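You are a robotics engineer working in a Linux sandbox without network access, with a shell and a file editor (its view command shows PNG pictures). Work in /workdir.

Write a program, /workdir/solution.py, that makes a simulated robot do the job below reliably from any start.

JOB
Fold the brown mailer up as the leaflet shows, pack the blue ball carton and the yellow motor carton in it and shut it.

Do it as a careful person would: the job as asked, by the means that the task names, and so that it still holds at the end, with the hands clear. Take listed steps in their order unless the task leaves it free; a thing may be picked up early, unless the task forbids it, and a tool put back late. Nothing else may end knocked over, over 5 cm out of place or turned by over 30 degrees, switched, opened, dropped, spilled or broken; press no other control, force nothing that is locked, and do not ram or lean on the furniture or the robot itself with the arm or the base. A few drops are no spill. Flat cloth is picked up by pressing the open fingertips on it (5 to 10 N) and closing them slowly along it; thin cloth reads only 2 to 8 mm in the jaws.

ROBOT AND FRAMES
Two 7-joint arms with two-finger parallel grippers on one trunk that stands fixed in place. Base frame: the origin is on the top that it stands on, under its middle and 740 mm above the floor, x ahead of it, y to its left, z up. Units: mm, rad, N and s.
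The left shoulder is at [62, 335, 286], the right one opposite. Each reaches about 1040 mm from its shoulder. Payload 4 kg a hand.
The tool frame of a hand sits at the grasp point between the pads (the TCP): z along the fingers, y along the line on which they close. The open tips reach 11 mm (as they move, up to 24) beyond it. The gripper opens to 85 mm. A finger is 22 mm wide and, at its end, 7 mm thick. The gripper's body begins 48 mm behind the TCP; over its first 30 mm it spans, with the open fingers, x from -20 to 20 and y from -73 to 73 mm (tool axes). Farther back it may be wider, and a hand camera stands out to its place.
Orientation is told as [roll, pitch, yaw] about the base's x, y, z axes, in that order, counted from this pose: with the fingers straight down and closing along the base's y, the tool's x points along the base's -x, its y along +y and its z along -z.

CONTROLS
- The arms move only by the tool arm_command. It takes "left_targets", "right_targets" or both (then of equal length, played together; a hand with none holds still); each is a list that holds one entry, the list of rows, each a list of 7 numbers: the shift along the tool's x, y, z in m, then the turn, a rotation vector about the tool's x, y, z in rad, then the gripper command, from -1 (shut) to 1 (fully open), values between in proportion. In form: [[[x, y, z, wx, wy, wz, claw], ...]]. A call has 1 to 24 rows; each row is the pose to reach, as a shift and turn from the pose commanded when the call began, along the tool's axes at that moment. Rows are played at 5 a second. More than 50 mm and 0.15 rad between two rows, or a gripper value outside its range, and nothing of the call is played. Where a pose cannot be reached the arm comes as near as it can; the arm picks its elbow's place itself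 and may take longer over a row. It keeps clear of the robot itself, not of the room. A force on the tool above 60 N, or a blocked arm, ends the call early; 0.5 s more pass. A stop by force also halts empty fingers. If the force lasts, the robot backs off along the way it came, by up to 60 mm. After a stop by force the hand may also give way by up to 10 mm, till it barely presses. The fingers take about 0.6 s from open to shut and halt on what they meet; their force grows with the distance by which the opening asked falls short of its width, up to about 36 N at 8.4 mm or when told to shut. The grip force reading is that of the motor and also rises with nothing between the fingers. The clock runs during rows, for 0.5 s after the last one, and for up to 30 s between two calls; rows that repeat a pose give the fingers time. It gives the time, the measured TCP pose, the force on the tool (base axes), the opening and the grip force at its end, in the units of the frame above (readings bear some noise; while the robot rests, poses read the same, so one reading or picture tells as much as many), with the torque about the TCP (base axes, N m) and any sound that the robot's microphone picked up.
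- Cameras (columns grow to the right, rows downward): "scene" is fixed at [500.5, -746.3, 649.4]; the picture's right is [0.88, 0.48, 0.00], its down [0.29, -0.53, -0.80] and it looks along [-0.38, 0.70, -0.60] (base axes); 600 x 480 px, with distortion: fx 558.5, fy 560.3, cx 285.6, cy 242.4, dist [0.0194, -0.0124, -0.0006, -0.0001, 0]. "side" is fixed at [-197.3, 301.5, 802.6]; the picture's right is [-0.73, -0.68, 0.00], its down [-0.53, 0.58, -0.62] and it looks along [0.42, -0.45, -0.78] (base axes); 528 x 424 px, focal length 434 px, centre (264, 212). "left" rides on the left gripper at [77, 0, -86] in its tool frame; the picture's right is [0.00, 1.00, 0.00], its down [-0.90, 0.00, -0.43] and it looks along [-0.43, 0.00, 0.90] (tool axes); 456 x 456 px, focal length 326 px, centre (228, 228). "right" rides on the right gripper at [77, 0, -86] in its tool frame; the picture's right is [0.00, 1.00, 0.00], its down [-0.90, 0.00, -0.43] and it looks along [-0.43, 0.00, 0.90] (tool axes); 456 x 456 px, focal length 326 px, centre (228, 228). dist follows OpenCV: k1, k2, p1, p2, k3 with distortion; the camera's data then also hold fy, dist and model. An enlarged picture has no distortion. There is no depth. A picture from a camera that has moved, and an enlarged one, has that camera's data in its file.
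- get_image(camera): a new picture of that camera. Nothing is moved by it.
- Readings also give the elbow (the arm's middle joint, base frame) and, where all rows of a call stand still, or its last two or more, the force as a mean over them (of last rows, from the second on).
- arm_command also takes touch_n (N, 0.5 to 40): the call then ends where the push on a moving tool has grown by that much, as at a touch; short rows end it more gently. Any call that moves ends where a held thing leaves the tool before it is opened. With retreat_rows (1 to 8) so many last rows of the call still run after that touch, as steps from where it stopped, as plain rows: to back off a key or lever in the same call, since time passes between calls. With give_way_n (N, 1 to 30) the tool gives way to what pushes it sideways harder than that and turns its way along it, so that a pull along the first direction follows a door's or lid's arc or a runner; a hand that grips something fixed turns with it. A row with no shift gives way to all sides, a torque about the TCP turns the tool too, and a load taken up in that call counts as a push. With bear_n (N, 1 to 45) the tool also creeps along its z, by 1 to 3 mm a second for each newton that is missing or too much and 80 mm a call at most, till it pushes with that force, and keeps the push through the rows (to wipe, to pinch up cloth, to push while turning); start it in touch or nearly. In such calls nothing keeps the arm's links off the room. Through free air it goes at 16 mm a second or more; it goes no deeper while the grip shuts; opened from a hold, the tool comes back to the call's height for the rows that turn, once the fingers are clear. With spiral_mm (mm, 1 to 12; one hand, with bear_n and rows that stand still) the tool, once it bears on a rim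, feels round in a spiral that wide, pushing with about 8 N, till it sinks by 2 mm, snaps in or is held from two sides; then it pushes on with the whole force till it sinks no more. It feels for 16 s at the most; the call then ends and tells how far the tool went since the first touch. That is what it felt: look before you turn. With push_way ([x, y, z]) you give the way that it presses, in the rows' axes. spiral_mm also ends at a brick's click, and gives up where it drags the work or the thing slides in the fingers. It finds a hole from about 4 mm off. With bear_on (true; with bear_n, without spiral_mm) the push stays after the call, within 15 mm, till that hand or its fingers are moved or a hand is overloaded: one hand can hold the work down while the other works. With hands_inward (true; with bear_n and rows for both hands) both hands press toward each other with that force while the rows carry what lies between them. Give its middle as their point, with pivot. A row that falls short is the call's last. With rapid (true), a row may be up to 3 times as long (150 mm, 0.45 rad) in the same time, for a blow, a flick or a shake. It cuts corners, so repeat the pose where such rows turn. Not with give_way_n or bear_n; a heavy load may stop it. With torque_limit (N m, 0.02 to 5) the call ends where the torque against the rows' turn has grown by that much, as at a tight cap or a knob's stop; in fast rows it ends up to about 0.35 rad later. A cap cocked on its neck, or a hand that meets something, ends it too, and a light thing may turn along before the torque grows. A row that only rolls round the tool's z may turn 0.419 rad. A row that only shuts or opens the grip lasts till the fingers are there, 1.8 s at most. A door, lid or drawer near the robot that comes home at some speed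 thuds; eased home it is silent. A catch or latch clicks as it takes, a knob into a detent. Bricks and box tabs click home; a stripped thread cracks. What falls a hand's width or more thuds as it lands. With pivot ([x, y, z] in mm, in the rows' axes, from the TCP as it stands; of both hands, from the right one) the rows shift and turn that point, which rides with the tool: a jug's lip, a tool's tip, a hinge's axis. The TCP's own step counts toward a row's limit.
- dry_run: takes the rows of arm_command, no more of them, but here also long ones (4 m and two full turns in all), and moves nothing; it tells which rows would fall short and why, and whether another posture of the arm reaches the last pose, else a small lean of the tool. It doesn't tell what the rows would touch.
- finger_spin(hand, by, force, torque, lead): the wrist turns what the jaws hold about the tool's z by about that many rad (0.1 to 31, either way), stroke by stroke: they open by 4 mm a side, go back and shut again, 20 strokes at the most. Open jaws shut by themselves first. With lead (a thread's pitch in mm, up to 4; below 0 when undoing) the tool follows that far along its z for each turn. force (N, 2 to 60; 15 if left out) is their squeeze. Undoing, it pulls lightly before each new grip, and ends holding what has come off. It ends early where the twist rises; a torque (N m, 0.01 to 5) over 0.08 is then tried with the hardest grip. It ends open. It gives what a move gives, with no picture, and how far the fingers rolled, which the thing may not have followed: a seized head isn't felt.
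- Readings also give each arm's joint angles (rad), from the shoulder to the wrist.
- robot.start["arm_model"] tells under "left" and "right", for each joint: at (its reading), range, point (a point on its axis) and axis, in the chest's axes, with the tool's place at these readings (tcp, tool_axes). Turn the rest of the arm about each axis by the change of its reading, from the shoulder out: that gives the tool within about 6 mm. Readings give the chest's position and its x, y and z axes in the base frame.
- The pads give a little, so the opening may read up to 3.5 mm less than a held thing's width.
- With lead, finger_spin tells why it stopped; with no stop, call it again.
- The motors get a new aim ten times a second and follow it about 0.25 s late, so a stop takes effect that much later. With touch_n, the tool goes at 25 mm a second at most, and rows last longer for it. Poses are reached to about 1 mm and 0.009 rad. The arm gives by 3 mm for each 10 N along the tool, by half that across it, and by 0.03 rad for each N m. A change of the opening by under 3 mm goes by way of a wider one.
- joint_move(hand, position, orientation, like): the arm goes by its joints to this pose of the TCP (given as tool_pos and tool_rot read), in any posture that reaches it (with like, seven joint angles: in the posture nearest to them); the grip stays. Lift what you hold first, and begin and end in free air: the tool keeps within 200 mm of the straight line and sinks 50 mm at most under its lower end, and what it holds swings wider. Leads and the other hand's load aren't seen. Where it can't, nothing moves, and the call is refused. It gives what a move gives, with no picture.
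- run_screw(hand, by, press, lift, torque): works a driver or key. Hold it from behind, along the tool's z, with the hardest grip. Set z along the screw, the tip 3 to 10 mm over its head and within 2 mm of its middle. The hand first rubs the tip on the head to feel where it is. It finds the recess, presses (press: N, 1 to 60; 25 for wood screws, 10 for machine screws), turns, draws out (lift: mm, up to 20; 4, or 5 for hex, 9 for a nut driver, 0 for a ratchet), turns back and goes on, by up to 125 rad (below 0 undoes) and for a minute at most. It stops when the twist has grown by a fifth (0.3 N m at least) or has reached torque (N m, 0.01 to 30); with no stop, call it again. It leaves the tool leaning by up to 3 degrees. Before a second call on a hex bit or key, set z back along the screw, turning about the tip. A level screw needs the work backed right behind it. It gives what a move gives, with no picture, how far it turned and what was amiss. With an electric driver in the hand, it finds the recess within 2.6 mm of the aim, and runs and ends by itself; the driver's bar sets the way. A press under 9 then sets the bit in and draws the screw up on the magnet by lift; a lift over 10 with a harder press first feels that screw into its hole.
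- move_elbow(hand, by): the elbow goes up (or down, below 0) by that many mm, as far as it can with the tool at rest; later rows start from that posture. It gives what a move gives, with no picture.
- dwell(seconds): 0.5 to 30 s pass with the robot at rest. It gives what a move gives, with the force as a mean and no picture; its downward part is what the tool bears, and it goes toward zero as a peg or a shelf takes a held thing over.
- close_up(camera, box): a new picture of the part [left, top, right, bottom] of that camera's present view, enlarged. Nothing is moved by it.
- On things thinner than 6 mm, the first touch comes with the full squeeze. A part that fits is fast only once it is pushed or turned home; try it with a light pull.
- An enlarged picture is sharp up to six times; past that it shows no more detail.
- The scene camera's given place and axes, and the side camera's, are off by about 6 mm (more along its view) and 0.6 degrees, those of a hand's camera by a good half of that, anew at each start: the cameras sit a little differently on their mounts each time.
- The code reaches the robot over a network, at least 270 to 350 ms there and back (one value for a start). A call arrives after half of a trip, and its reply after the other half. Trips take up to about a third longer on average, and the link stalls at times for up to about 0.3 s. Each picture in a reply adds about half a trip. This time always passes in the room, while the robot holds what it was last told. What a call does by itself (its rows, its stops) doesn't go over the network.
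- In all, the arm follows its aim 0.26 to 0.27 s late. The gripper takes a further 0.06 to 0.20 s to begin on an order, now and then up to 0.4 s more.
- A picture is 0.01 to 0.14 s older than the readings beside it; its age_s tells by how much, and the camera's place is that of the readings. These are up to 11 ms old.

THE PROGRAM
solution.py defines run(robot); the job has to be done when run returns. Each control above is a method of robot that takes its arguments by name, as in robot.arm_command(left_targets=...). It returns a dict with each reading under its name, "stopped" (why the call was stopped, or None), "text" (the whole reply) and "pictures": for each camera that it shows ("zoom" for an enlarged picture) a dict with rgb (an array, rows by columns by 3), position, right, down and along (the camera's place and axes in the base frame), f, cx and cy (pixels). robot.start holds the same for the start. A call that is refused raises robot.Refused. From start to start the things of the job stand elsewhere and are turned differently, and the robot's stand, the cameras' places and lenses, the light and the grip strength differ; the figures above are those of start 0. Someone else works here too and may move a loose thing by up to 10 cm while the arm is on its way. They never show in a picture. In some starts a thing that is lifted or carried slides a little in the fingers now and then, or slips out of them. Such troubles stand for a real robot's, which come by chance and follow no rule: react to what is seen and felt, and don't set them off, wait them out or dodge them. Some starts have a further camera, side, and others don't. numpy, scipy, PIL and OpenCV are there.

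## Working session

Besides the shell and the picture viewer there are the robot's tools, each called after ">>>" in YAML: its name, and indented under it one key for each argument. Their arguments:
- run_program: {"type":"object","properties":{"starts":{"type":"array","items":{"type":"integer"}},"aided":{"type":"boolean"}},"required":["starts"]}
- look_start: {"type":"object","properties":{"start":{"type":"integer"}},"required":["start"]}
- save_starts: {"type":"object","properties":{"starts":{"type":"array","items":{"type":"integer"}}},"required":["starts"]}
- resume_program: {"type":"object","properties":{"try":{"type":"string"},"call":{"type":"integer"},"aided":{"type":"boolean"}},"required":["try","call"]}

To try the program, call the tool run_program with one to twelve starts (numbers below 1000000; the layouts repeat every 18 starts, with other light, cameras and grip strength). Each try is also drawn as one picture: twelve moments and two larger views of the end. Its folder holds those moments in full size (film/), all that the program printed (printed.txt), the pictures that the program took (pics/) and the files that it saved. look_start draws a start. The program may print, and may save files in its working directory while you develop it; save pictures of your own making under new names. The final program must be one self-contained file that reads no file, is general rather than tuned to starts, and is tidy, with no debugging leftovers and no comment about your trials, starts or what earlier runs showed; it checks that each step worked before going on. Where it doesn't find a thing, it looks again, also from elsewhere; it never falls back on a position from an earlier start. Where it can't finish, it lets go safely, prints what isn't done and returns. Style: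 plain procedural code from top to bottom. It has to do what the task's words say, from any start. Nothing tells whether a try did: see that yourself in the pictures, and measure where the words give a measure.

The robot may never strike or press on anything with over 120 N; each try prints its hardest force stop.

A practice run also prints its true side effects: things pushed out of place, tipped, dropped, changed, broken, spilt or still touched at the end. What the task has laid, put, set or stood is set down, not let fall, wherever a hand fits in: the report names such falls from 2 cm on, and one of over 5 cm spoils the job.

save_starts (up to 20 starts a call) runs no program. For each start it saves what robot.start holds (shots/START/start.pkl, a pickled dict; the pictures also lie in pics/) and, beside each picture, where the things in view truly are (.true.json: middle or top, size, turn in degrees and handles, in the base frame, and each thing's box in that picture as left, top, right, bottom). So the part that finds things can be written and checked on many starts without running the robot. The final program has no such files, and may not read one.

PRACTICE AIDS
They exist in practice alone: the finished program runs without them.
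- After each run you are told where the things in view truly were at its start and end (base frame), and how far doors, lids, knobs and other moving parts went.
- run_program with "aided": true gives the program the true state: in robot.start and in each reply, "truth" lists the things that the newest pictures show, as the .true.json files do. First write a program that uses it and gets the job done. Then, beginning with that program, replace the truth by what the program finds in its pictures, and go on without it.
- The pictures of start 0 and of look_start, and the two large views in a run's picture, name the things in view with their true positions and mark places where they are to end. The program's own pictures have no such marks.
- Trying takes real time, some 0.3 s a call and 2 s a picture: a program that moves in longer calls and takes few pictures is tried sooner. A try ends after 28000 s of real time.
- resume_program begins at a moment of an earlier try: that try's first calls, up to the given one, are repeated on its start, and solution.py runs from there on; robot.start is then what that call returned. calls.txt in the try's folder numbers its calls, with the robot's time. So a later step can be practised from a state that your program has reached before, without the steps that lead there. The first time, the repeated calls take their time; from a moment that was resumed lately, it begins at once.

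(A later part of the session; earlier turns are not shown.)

```bash
cd /workdir && wc -l src/*.py
```

```text
  210 src/a_base.py
  111 src/b_motion.py
  331 src/c_plan.py
  163 src/d1_views.py
  185 src/d2_fit.py
  186 src/d3_look.py
  183 src/e_hold.py
  324 src/f_steps.py
  140 src/g_pack.py
   70 src/h_run.py
 1903 total
```

```bash
cd /workdir && cat src/a_base.py src/b_motion.py
```

```text
"""Folds the brown mailer, packs the two cartons in it and shuts it.

Lengths are in mm, angles in degrees and forces in N unless a name says otherwise.
The mailer's own frame has u along its long walls, v towards the lid and z up.
A place is (x, y, yaw) of that frame on the bench; a pose is (position, axes, opening) of a hand.
"""
from contextlib import suppress
from itertools import groupby, product
from types import SimpleNamespace

import cv2
import numpy as np
from scipy.sparse import coo_matrix
from scipy.sparse.csgraph import dijkstra
from scipy.spatial import cKDTree
from scipy.spatial.transform import Rotation

U, V, Z = np.eye(3)
HANDS = ('left', 'right')
SIDE = {'left': 1, 'right': -1}
OTHER = {'left': 'right', 'right': 'left'}
DOWN = np.diag([-1.0, 1.0, -1.0])       # the tool's axes at zero roll, pitch and yaw
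UPPER_ARM, FOREARM, HAND_LENGTH = 421.0, 314.4, 309.5
CORNER = np.array([-11.0, 0.0, 0.0])    # the fingertips' narrow edge, on the side away from the camera
CLEAR = 300.0                           # a hand at this height passes over everything on the bench
CARD = 3.0
CARTONS = {'blue': (72.0, 44.0, 17.0), 'yellow': (62.0, 36.0, 20.0)}
TRAY_FLOOR = 4.0
EASEL = (420.0, 195.0, 270.0)           # the leaflet's stand, whose face leans back by 26 degrees

S = SimpleNamespace()                   # what is known of the robot, the room and the mailer


class Failed(Exception):
    """A step did not come out as it should."""


class Blocked(Failed):
    """An arm could not go where it should."""


# ---------------------------------------------------------------- geometry

def vec(*values):
    return np.array(values, float)


def cos(deg):
    return np.cos(np.radians(deg))


def sin(deg):
    return np.sin(np.radians(deg))


def wrap(angle, half=180.0):
    return (angle + half) % (2 * half) - half


def dot(a, b):
    return np.einsum('...i,...i->...', a, b)


def length(v):
    return np.sqrt(dot(v, v))


def unit(v):
    v = np.asarray(v, float)
    return v / np.maximum(length(v), 1e-9)[..., None]


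def rot(axis, deg):
    return cv2.Rodrigues(unit(axis) * np.radians(deg))[0]


def heading(deg):
    return np.stack([cos(deg), sin(deg), 0 * cos(deg)], -1)


def bearing(v):
    return np.degrees(np.arctan2(v[..., 1], v[..., 0]))


def grid(*ranges):
    return np.stack(np.meshgrid(*ranges, indexing='ij'), -1).reshape(-1, len(ranges)).astype(float)


def axes(z, x):
    """Axes with this z, and with x as near to the one given as can be."""
    z = unit(z)
    x = unit(x - z * dot(x, z))
    return np.column_stack([x, np.cross(z, x), z])


def lean(deg, way, camera):
    """Axes of a hand that points down, its wrist leaning towards way and its camera facing camera."""
    return axes(-(cos(deg) * Z + sin(deg) * unit(way)), camera)


def tip_length(opening):
    """How far the fingertips reach beyond the grasp point."""
    return np.sqrt(57.5 ** 2 - (opening / 2 - 5.5) ** 2) - 33.2


def tips(point, R, opening=0.0, offset=(0, 0, 0)):
    """The pose that puts a spot of the fingertips, offset from their middle, at point."""
    return np.asarray(point, float) - R @ (vec(0, 0, tip_length(opening)) + offset), R, opening


def shifted(pose, shift):
    return pose[0] + shift, pose[1], pose[2]


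def opened(pose, opening):
    return pose[0], pose[1], opening


def above(pose):
    return shifted(pose, Z * max(0.0, CLEAR - pose[0][2]))


def frames(places):
    """Origins and axes of one place or of an array of places."""
    places = np.asarray(places, float)
    u, v = heading(places[..., 2]), heading(places[..., 2] + 90)
    return places * vec(1, 1, 0), np.stack([u, v, np.cross(u, v)], -1)


def placed(pose, place=None):
    """A pose in the mailer's frame, told in the base frame."""
    origin, M = frames(S.place if place is None else place)
    return origin + M @ pose[0], M @ pose[1], pose[2]


def spots(points, places):
    """Where points of a thing lie when it stands at these places."""
    origin, M = frames(places)
    return origin[..., None, :] + points @ np.swapaxes(M, -1, -2)


def apart(a, b):
    return length((a - b)[..., :2]) + 2 * np.abs(wrap((a - b)[..., 2]))


def unplaced(pose):
    origin, M = frames(S.place)
    return M.T @ (pose[0] - origin), M.T @ pose[1], pose[2]


# ---------------------------------------------------------------- the mailer

def rectangle(u0, u1, v0, v1):
    return [(u0, v0), (u1, v0), (u1, v1), (u0, v1)]


def make_panels():
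    """Each panel's parent, a point on its crease, the crease's direction and its outline on the flat blank."""
    panels = {
        'base': (None, (0, 0), (1, 0), rectangle(-93, 93, -54, 54)),
        'front': ('base', (0, -54), (-1, 0), rectangle(-90.2, 90.2, -114.5, -54)),
        'back': ('base', (0, 54), (1, 0), rectangle(-90.2, 90.2, 54, 115)),
        'lid': ('back', (0, 115), (1, 0), rectangle(-82.5, 82.5, 115, 219.3)),
        'flap': ('lid', (0, 219.3), (1, 0), [(-77.7, 219.3), (77.7, 219.3), (77.7, 254), (71, 268), (57, 274.3),
                                             (-57, 274.3), (-71, 268), (-77.7, 254)])}
    ear = [(90.2, 57), (136.5, 57), (139.7, 60), (139.7, 97), (114.5, 111), (90.2, 112.5)]
    wing = [(82.5, 117.5), (97, 122), (110, 130), (123, 145), (134, 162), (134, 194.5), (82.5, 212)]
    for s in (1, -1):
        for name, parent, crease, outline in (
                ('front ear', 'front', 90.2, [(u, -v) for u, v in ear]),
                ('back ear', 'back', 90.2, ear),
                ('outer', 'base', 93, rectangle(93, 154.3, -55.3, 55.3)),
                ('top', ('outer', s), 154.3, rectangle(154.3, 160.7, -51, 51)),
                ('inner', ('top', s), 160.7, [(160.7, -51), (219.5, -48), (219.5, 48), (160.7, 51)]),
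                ('front tab', ('inner', s), 219.5, rectangle(219.5, 222.5, -37.5, -19)),
                ('back tab', ('inner', s), 219.5, rectangle(219.5, 222.5, 19, 37.5)),
                ('wing', 'lid', 82.5, wing)):
            panels[name, s] = (parent, (s * crease, 0), (0, -s), [(s * u, v) for u, v in outline])
    return panels


PANELS = make_panels()
FLAT = dict.fromkeys(PANELS, 0.0)


def panel_frames(folds):
    """The turn and shift that take each panel from the flat blank to where these folds put it."""
    result = {}
    for name, (parent, point, way, _) in PANELS.items():
        R, t = result.get(parent, (np.eye(3), np.zeros(3)))
        Q, crease = rot(vec(*way, 0), folds.get(name, 0.0)), vec(*point, CARD / 2)
        result[name] = R @ Q, t + R @ (crease - Q @ crease)
    return result


def mailer_points(folds):
    """Points along the edges of all panels, in the mailer's frame."""
    points = []
    for name, (R, t) in panel_frames(folds).items():
        corners = np.array([(u, v, CARD / 2) for u, v in PANELS[name][3]]) @ R.T + t
        for a, b in zip(corners, np.roll(corners, 1, 0)):
            points.extend(np.linspace(a, b, int(length(b - a) / 40) + 1, endpoint=False))
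    points = np.array(points)
    return points[np.unique(np.round(points / 14), axis=0, return_index=True)[1]]


def swung(crease, outward, deg, radius):
    """A point on the outer face of a panel that has been folded up by deg."""
    return crease + radius * (cos(deg) * outward + sin(deg) * Z) + CARD / 2 * (sin(deg) * outward - cos(deg) * Z)


# ---------------------------------------------------------------- moving the arms

def call(control, **arguments):
    reply = getattr(S.robot, control)(**arguments)
    S.readings.update(reply)
    S.clicks += sum(line.count('click') for line in reply['text'].split('\n') if line.startswith('heard'))
    return reply


def width(hand):
    return S.readings[hand + '_grip_width']


def measured(hand):
    R = Rotation.from_euler('xyz', S.readings[hand + '_tool_rot']).as_matrix() @ DOWN
    return np.array(S.readings[hand + '_tool_pos'], float), R, S.aim[hand][2]


def between(a, b, step, turn):
    """Evenly spaced poses after a up to b, at most step (mm) and turn (rad) apart."""
    spin = Rotation.from_matrix(a[1].T @ b[1]).as_rotvec()
    count = int(max(length(b[0] - a[0]) / step, length(spin) / turn)) + 1
    return [(a[0] + (b[0] - a[0]) * t, a[1] @ Rotation.from_rotvec(spin * t).as_matrix(), a[2] + (b[2] - a[2]) * t)
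            for t in np.arange(1, count + 1) / count]


def glide(hand, poses, step=45.0, turn=0.14, **options):
    """Moves a hand through poses in the base frame. Returns whether a touch ended the move."""
    rows = []
    for pose in poses:
        rows += between(rows[-1] if rows else S.aim[hand], pose, step, turn)
    while rows:
        part, (p, R, _) = rows[:24], S.aim[hand]
        targets = [[*map(float, R.T @ (q - p) / 1000), *map(float, Rotation.from_matrix(R.T @ Q).as_rotvec()),
                    float(np.clip(opening / 42.5 - 1, -1, 1))] for q, Q, opening in part]
        stopped = call('arm_command', **{hand + '_targets': [targets]}, **options)['stopped'] or ''
        S.aim[hand] = part[-1]
        now = measured(hand)
        astray = length(now[0] - part[-1][0]) > 22 or np.trace(now[1].T @ part[-1][1]) < 2.97
        if stopped or astray or 'bear_n' in options:
            S.aim[hand] = now
        if 'left the tool' in stopped and hand != S.carrier:
            rest = rows[min(int(np.argmin([length(row[0] - now[0]) for row in part])) + 1, len(rows) - 1):]
            rows = between(now, rest[0], step, turn) + rest[1:]
        elif stopped and 'touch_n' in options and 'left the tool' not in stopped:
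            return True
        elif stopped or (astray and 'bear_n' not in options):
            raise Blocked(f'the {hand} hand did not get through' + (f' ({stopped})' if stopped else ''))
        else:
            rows = rows[24:]
    return False


def work(hand, poses, step=45.0, turn=0.14, **options):
    """Moves a hand through poses in the mailer's frame."""
    return glide(hand, [placed(pose) for pose in poses], step, turn, **options)


def press(hand, force, rows, shift=0.0, **options):
    """A hand that touches something presses straight down on it for so many rows, and then moves by shift."""
    poses = [S.aim[hand]] * rows + [shifted(S.aim[hand], shift)]
    glide(hand, poses, step=7, bear_n=force, push_way=(S.aim[hand][1].T @ -Z).tolist(), **options)


def set_grip(hand, opening):
    glide(hand, [opened(S.aim[hand], opening)])


def wait(seconds):
    call('dwell', seconds=seconds)


def rise(hand):
    """Takes a hand straight up until it is above everything on the bench, or as far as that way is free."""
    if S.aim[hand][0][2] < CLEAR - 30:
        with suppress(Blocked):
            glide(hand, [above(S.aim[hand])])
        S.aim[hand] = measured(hand)


def swing_to(hand, pose, swivel):
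    """Goes to a pose in free air by the joints, with the elbow swung as planned."""
    goal = np.clip(posture(hand, pose[0], pose[1], swivel)[0], -3.05, 3.05)
    for tries in range(3):
        with suppress(S.robot.Refused):
            for p, R, like in detours(hand, goal)[tries] + [(pose[0], pose[1], goal)]:
                reply = call('joint_move', hand=hand, position=p.tolist(), like=like.tolist(),
                             orientation=Rotation.from_matrix(R @ DOWN).as_euler('xyz').tolist())
                S.aim[hand] = measured(hand)
                if reply['stopped']:
                    raise Blocked(f'the {hand} arm was stopped on its way ({reply["stopped"]})')
            return
    glide(hand, [opened(pose, S.aim[hand][2])])


def travel(hand, pose, swivel=0.0):
    """Goes up, over everything and straight down to a pose in the base frame."""
    rise(hand)
    swing_to(hand, above(pose), swivel)
    if pose[0][2] < CLEAR or abs(pose[2] - S.aim[hand][2]) > 1:
        glide(hand, [opened(S.aim[hand], pose[2]), pose, pose])


def lead(hand, poses, step):
    """Moves a hand that holds something through many poses, and undoes the elbow's drift to one side on the way."""
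    for first in range(0, len(poses), 3):
        glide(hand, poses[first:first + 3], step)
        p, R, _ = measured(hand)
        if length(S.readings[hand + '_elbow'] - posture(hand, p, R, 0.0)[1]) > 75:
            call('move_elbow', hand=hand, by=100)
```

```bash
cd /workdir && cat src/c_plan.py
```

```text
# ---------------------------------------------------------------- choosing where and how to work

def shoulder(hand):
    return vec(60, 330 * SIDE[hand], 286)


def posture(hand, p, R, swivel):
    """Joint angles (rad), elbow and wrist for arrays of poses; swivel swings the elbow outward."""
    g, along = SIDE[hand], R[..., 2]
    wrist = p - HAND_LENGTH * along
    span = length(wrist - shoulder(hand))[..., None]
    line = (wrist - shoulder(hand)) / span
    top = unit(Z - line * line[..., 2:])
    part = np.clip((UPPER_ARM ** 2 - FOREARM ** 2 + span ** 2) / (2 * span), -420, 420)
    out = top * cos(swivel) + g * np.cross(top, line) * sin(swivel)
    elbow = shoulder(hand) + line * part + out * np.sqrt(UPPER_ARM ** 2 - part ** 2)
    upper, fore = unit(elbow - shoulder(hand)), unit(wrist - elbow)
    forward = np.where(dot(upper[..., :2], line[..., :2]) < 0, -1, 1)
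    q1 = np.arctan2(upper[..., 1] * forward, upper[..., 0] * forward)
    level, hinge = heading(np.degrees(q1) + 90), unit(np.cross(upper, fore))
    q3 = np.arctan2(-dot(hinge, np.cross(level, upper)), dot(hinge, level))
    below = np.cross(hinge, fore)
    bend = np.where(dot(along, below) < 0, -1, 1)
    q5 = np.arctan2(dot(along, hinge) * bend, dot(along, below) * bend)
    carried = below - (dot(below, along) / (1.0001 + dot(fore, along)))[..., None] * (fore + along)
    twist = np.arctan2(-dot(R[..., 0], np.cross(along, carried)), -dot(R[..., 0], carried))
    joints = [-g * q1, forward * np.arccos(upper[..., 2]), g * q3, np.arccos(np.clip(dot(upper, fore), -1, 1)),
              g * q5, bend * np.arccos(np.clip(dot(along, fore), -1, 1)), g * (twist - q5)]
    return np.stack(joints, -1), elbow, wrist


LINK_RADII = vec(60, 65, 55, 55, 55, 50, 50, 45, 35, 20)


def arm_points(hand, p, R, elbow, wrist):
    """Middles of the balls, with LINK_RADII, that stand for an arm from its upper part to its fingertips."""
    along = R[..., 2]
    return np.stack([(shoulder(hand) + elbow) / 2, elbow, (2 * elbow + wrist) / 3, (elbow + 2 * wrist) / 3, wrist,
                     p - 230 * along, p - 150 * along, p - 75 * along, p - 100 * along + 70 * R[..., 0],
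                     p + 5 * along], -2)


def arm_now(hand):
    p, R, _ = measured(hand)
    return arm_points(hand, p, R, np.array(S.readings[hand + '_elbow'], float), p - HAND_LENGTH * R[..., 2])


def arm_at(hand, joints):
    """The tool's places and axes and the arm's balls for an array of joint angles (rad)."""
    model, R, t, points = S.model[hand], np.eye(3), vec(*S.readings['chest position']), []
    for angle, at, point, axis in zip(joints.T, model['at'], model['point'], model['axis']):
        points.append(R @ point + t)
        R = R @ Rotation.from_rotvec(np.outer(angle - at, axis)).as_matrix()
        t = points[-1] - R @ point
    p, R = R @ model['tcp'] + t, R @ np.transpose(model['tool_axes'])
    return p, R, arm_points(hand, p, R, points[3], points[5])


def make_block(points, height):
    """An upright block of this height round these points: its sides' outward ways and offsets, and its height."""
    corners = cv2.approxPolyDP(cv2.convexHull(points[:, :2].astype(np.float32)), 8, True)[:, 0]
    ways = heading(np.r_[bearing(np.roll(corners, -1, 0) - corners) - 90, 0, 90, 180, 270])
    return ways, (points @ ways.T).max(0), height


def block_distance(points, ways, offsets, height):
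    return np.maximum((points @ ways.T - offsets).max(-1), points[..., 2] - height)


def edge_distance(points, edges):
    """How far points lie within some of the bench's edges, each given as its outward way and its offset."""
    return np.min([offset - points @ way for way, offset in edges], 0)


def post_distance(points, x, y, radius, height):
    return np.maximum(np.hypot(points[..., 0] - x, points[..., 1] - y) - radius, points[..., 2] - height)


def from_pole(points):
    """How far points lie ahead of the axis of the robot's mast, which leans back."""
    return points[..., 0] + np.interp(points[..., 2], (110, 720), (5, 155))


def mast_distance(points):
    x, y, z = np.moveaxis(points, -1, 0)
    plate = np.sqrt((x - np.clip(x, -80, 45)) ** 2 + y ** 2 + (z - 105) ** 2) - 40
    pole = np.hypot(from_pole(points), y) - np.interp(z, (720, 790), (22, 60))
    return np.minimum(np.minimum(plate, pole), post_distance(points, 0, 0, 55, 80))


def arm_room(hand, points):
    """The least gap between an arm and the room, the robot's feet and the mast, round which it may not reach."""
    gaps = [mast_distance(points) - vec(5, 25, 30, 25, 15, 10, 5, 5, 5, 5),
            post_distance(points, 60, -330 * SIDE[hand], 70, 360),
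            edge_distance(points, S.walls) - vec(-200, 90, 50, 20, 10, 10, 10, 10, 10, 10)]
    gaps += [block_distance(points, *block) for block in S.blocks.values()]
    own = post_distance(points[..., 5:, :], 60, 330 * SIDE[hand], 60, 350) - LINK_RADII[5:]
    behind = np.unwrap(np.arctan2(points[..., 1] * SIDE[hand], from_pole(points))).max(-1) > 3.3
    return np.minimum((np.min(gaps, 0) - LINK_RADII).min(-1), own.min(-1)) - 100 * behind


def arms_gap(a, b, count=10):
    """The least gap between the first count balls of two arms; a and b are arrays of (..., poses, balls, 3)."""
    a, b = a[..., :, None, :count, None, :], b[..., None, :, None, :count, :]
    return (length(a - b) - LINK_RADII[:count, None] - LINK_RADII[:count]).min((-1, -2, -3, -4))


def detours(hand, goal):
    """The stops on the three clearest ways by the joints to a posture. The straight way has none."""
    start, (low, high) = vec(*S.readings[hand + '_joint angles']), np.transpose(S.model[hand]['range'])
    scatter = np.random.default_rng(0).normal(size=(300, 7)) * np.linspace(0, 0.8, 300)[:, None]
    stops = np.clip((start + goal) / 2 + scatter, low + 0.03, high - 0.03)
    paths = np.vstack([np.linspace(start, stops, 8, endpoint=False), np.linspace(stops, goal, 9)])
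    p, R, balls = (part.reshape(17, 300, *part.shape[1:]) for part in arm_at(hand, paths.reshape(-1, 7)))
    mailer = spots(mailer_points(S.folds), S.place)
    room = np.min([arm_room(hand, balls), arms_gap(balls[:, :, None], arm_now(OTHER[hand])[None]) - 15,
                   (block_distance(balls, *make_block(mailer, mailer[:, 2].max())) - LINK_RADII).min(-1),
                   p[..., 2] - p[[0, -1], 0, 2].min() + 60], 0)
    toll = 1 + (np.maximum(0, 15 - room) / 7) ** 2
    cost = ((toll[1:] + toll[:-1]) / 2 * np.abs(np.diff(paths, axis=0)).max(-1)).sum(0) + 0.7 * scatter.any(-1)
    return [[(p[8, k], R[8, k], stops[k])] if k else [] for k in np.argsort(cost)[:3]]


def ease(hand, p, R, swivels=(0, -20, 20)):
    """How far (about in mm) an arm stays from its limits along each of several paths, given as (paths, poses, ...).

    Returns that margin, the swivel that gives it and the arm's balls."""
    best = None
    for swivel in swivels:
        q, elbow, wrist = posture(hand, p, R, swivel)
        span, points = length(wrist - shoulder(hand)), arm_points(hand, p, R, elbow, wrist)
        twist = np.unwrap(q[..., 4] + q[..., 6], axis=-1)
        roll = np.abs(twist - q[..., 4] * np.minimum(1, np.abs(q[..., 5]) / 0.5))
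        margin = np.min([span - 252, 730 - span, (2.02 - np.abs(q[..., 5])) * 250, (2.95 - roll) * 100,
                         (3.0 - np.abs(q[..., 0])) * 100, arm_room(hand, points)], 0).min(-1)
        margin = np.minimum(margin, 45) - 0.2 * abs(swivel)
        if best is None:
            best = margin, np.full(margin.shape, float(swivel)), points
        better = margin > best[0]
        best = (np.where(better, margin, best[0]), np.where(better, swivel, best[1]),
                np.where(better[:, None, None, None], points, best[2]))
    return best


def ease_at(hand, poses, places, **options):
    """The same for a path in the mailer's frame at each of several places."""
    origin, M = frames(places)
    p, R = np.array([pose[0] for pose in poses]), np.array([pose[1] for pose in poses])
    return ease(hand, origin[:, None] + p @ M.transpose(0, 2, 1), M[:, None] @ R, **options)


def ease_of(hand, paths, **options):
    """The same for several paths of one length in the base frame."""
    return ease(hand, np.array([[pose[0] for pose in path] for path in paths]),
                np.array([[pose[1] for pose in path] for path in paths]), **options)


def points_room(points, places):
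    """The least gap round these points of the mailer at these places. What lies flat slides under the robot's feet."""
    if len(places) > 2000:
        return np.concatenate([points_room(points, part) for part in np.array_split(places, 2)])
    every = spots(points, places)
    gaps = [(edge_distance(every, S.walls) - 10).min(-1)]
    gaps += [(block_distance(every, *block) - 5).min(-1) for block in S.blocks.values()]
    standing = every[:, points[:, 2] > 6]
    if standing.size:
        gaps += [post_distance(standing, 60, 330 * s, 55, 300).min(-1) for s in (1, -1)] + [mast_distance(standing).min(-1)]
    return np.min(gaps, 0)


def swept(*changes):
    """The points that the mailer passes through as its folds change in these ways."""
    now = mailer_points(S.folds)
    points = np.vstack([mailer_points({**S.folds, **change}) for change in changes])
    return points[length(points[:, None] - now).min(1) > 3]


def support(points, places):
    """How far these points of the mailer lie within the bench."""
    return edge_distance(spots(np.array(points, float), places), S.edges).min(-1)


def weight_centre():
    centres, areas = [], []
    for name, (R, t) in panel_frames(S.folds).items():
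        outline = np.array(PANELS[name][3], np.float32)
        centres.append(R @ vec(*outline.mean(0), 0) + t)
        areas.append(cv2.contourArea(outline))
    return np.average(centres, 0, areas)


def footing(places):
    """The margin with which the mailer, folded as it is now, stands on the bench and clear of all else."""
    margin = support([weight_centre(), np.zeros(3)], places) - 15
    near = margin > -60
    if near.any():
        margin[near] = np.minimum(margin[near], points_room(mailer_points(S.folds), places[near]))
    return margin


def sample(path, count=5):
    """A few poses that stand for a path and for the way down to it."""
    return [above(path[0])] + [path[i] for i in np.unique(np.linspace(0, len(path) - 1, count).round().astype(int))]


def way_of(side=0, on_bench=((0, 0, 0),), moving=np.zeros((1, 3)), workers=HANDS, **parts):
    """A way to do a step: for each of its parts, the paths to pick from. The holder does those named hold.

    The points on_bench need the bench under them, and the moving ones need room."""
    return SimpleNamespace(side=side, on_bench=on_bench, moving=moving, workers=workers, parts=parts)


def worth(margin):
    """What a margin is worth in effort: nothing more beyond 35 mm, and much less as it gets tight."""
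    return np.minimum(margin, 35) - np.maximum(0, 15 - margin) ** 2 / 4


def choose(ways, places, effort):
    """Picks the way to do a step together with the hands and the place for it, given the effort of getting there."""
    plans = []
    for way, worker in ((way, worker) for way in ways for worker in way.workers):
        hands = {name: OTHER[worker] if name.startswith('hold') else worker for name in way.parts}
        margin = np.minimum(np.minimum(support(way.on_bench, places), points_room(way.moving, places) - 10) + 15, 45)
        for place in S.shunned:
            margin[apart(places, place) < 70] -= 45
        for name, paths in way.parts.items():
            live = margin >= min(-10, margin.max())
            margin[live] = np.minimum(margin[live], np.max(
                [screen(hands[name], sample(path), places[live]) for path in paths.values()], 0))
        for k in np.argsort(effort - worth(margin))[:16]:
            plan = detailed(way, hands, places[k], margin[k])
            plan.score = worth(plan.margin) - effort[k]
            plans.append(plan)
    return max(plans, key=lambda plan: plan.score)


def detailed(way, hands, place, margin):
    """Picks the path and the elbow's swivel for each part of a way at one place."""
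    plan = SimpleNamespace(way=way, side=way.side, place=place, hand=hands, key={}, path={}, swivel={}, balls={})
    for name in sorted(way.parts, key=lambda name: name.startswith('hold')):
        others = [balls[1:] for part, balls in plan.balls.items() if hands[part] != hands[name]]
        options = []
        for key, path in way.parts[name].items():
            (room,), (swivel,), (balls,) = ease_at(hands[name], sample(path, 9), [place])
            room = min([room] + [min(arms_gap(balls[1:], other, 7) + 15, arms_gap(balls[1:], other, 5) - 15) for other in others])
            options.append((min(room, 30) + 10 * ((hands[name], key) == (S.holder, S.grip)), room, key, swivel, balls))
        _, room, plan.key[name], plan.swivel[name], plan.balls[name] = max(options, key=lambda option: option[0])
        plan.path[name] = way.parts[name][plan.key[name]]
        margin = min(margin, room)
    plan.margin = margin
    return plan


def screen(hand, poses, places, **options):
    """The margin of a path at many places, worked out in full only where the wrist is within reach."""
    span = length(spots(np.array([p - HAND_LENGTH * R[:, 2] for p, R, _ in poses]), places) - shoulder(hand))
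    margin = np.minimum(span - 252, 730 - span).min(-1)
    near = margin > -10
    if near.any():
        margin[near] = ease_at(hand, poses, places[near], **options)[0]
    return margin


def explore(start, spacing, room, grips, held):
    """Charts the cheapest ways to take a thing from start to the places of a lattice, changing grips where needed.

    room tells the thing's own margin at places, and grips holds a few poses for each pair of a hand and a grip.
    The chart has a layer of nodes for each of these pairs, after one for the thing that nobody holds."""
    step = vec(spacing, spacing, spacing / 2)
    cells = grid(*(np.arange((low - at) // spacing, (high - at) // spacing + 1)
                   for at, low, high in zip(start, (-200, -780), (680, 780))), np.arange(360 / step[2]))
    margin = room(start + cells * step)
    free = margin > min(-5, room(start[None])[0] - 3)
    cells, margin = cells[free], margin[free]
    places, count, first = start + cells * step, len(cells), np.argmin(length(cells))
    pairs = cKDTree(cells + vec(100, 100, 0), boxsize=(200, 200, 360 / step[2])).query_pairs(1.8, output_type='ndarray')
    span = length(wrap(places[pairs[:, 0]] - places[pairs[:, 1]]) * vec(1, 1, 1.6)) / 50
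    links, layers = [], [None, *grips]
    for layer, (hand, key) in enumerate(grips, 1):
        gap = screen(hand, grips[hand, key], places, swivels=(0,))
        if (hand, key) == held:
            gap[first] = max(gap[first], 10)
        toll, usable = 1 + (np.maximum(0, 22 - np.minimum(gap, margin)) / 9) ** 2, gap > -5
        twist = posture(hand, *placed(grips[hand, key][-1], places)[:2], 0.0)[0][:, 4::2].sum(-1)
        linked, nodes = usable[pairs].all(-1) & (np.ptp(twist[pairs], axis=-1) < 2), np.flatnonzero(usable)
        links += [np.column_stack([pairs[linked] + layer * count, span[linked] * toll[pairs[linked]].mean(-1)]),
                  np.column_stack([nodes, nodes + layer * count, 4 + toll[nodes]])]
    a, b, price = np.vstack(links).T
    graph = coo_matrix((price, (a.astype(int), b.astype(int))), shape=(count * len(layers),) * 2)
    cost, before = dijkstra(graph, False, first + count * (layers.index(held) if held in layers else 0), True)
    return SimpleNamespace(places=places, layers=layers, cost=cost.reshape(-1, count), before=before)


def legs_to(chart, goal, wish):
    """The charted way to the place nearest to goal, as pairs of a grip and its places. It ends in the wished grip if cheap."""
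    count, k = len(chart.places), np.argmin(apart(chart.places, goal))
    layer = chart.layers.index(wish) if wish in chart.layers else 0
    nodes, legs = [k + count * layer * (chart.cost[layer, k] < chart.cost[0, k] + 5)], []
    while chart.before[nodes[-1]] >= 0:
        nodes.append(chart.before[nodes[-1]])
    for layer, part in groupby(nodes[::-1], lambda node: node // count):
        places = chart.places[np.array(list(part)) % count]
        places[:, 2] = np.unwrap(places[:, 2], period=360)
        places[1:-1] = (places[:-2] + 2 * places[1:-1] + places[2:]) / 4
        if len(places) > 1:
            legs.append((chart.layers[layer], places))
    return legs


def park(hand, avoid):
    """Takes an idle hand to where it is clear of the other arm's balls in avoid."""
    if S.aim[hand][0][2] > CLEAR - 30 and arms_gap(arm_now(hand)[None], avoid) > 90:
        return
    poses = []
    for turn in range(-30, 91, 15):
        way = heading(SIDE[hand] * turn)
        for radius, height, tilt in ((300, 340, 0), (420, 340, 0), (480, 480, 35), (480, 800, 80)):
            p = shoulder(hand) * vec(1, 1, 0) + way * radius + Z * height
            poses.append((p, lean(tilt, -way, way + Z), S.aim[hand][2]))
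    margin, swivel, balls = ease_of(hand, [[pose] for pose in poses])
    margin = np.minimum(margin, np.minimum(arms_gap(balls, avoid) - 60, 40))
    i = np.argmax(margin - np.array([length(pose[0] - S.aim[hand][0]) for pose in poses]) / 40)
    travel(hand, poses[i], swivel[i])


def stand_clear():
    """Takes both hands away from the mailer."""
    column = spots(np.linspace(400 * Z, 100 * Z, len(LINK_RADII)), S.place)
    for hand in HANDS:
        park(hand, np.array([column, arm_now(OTHER[hand])]))
```

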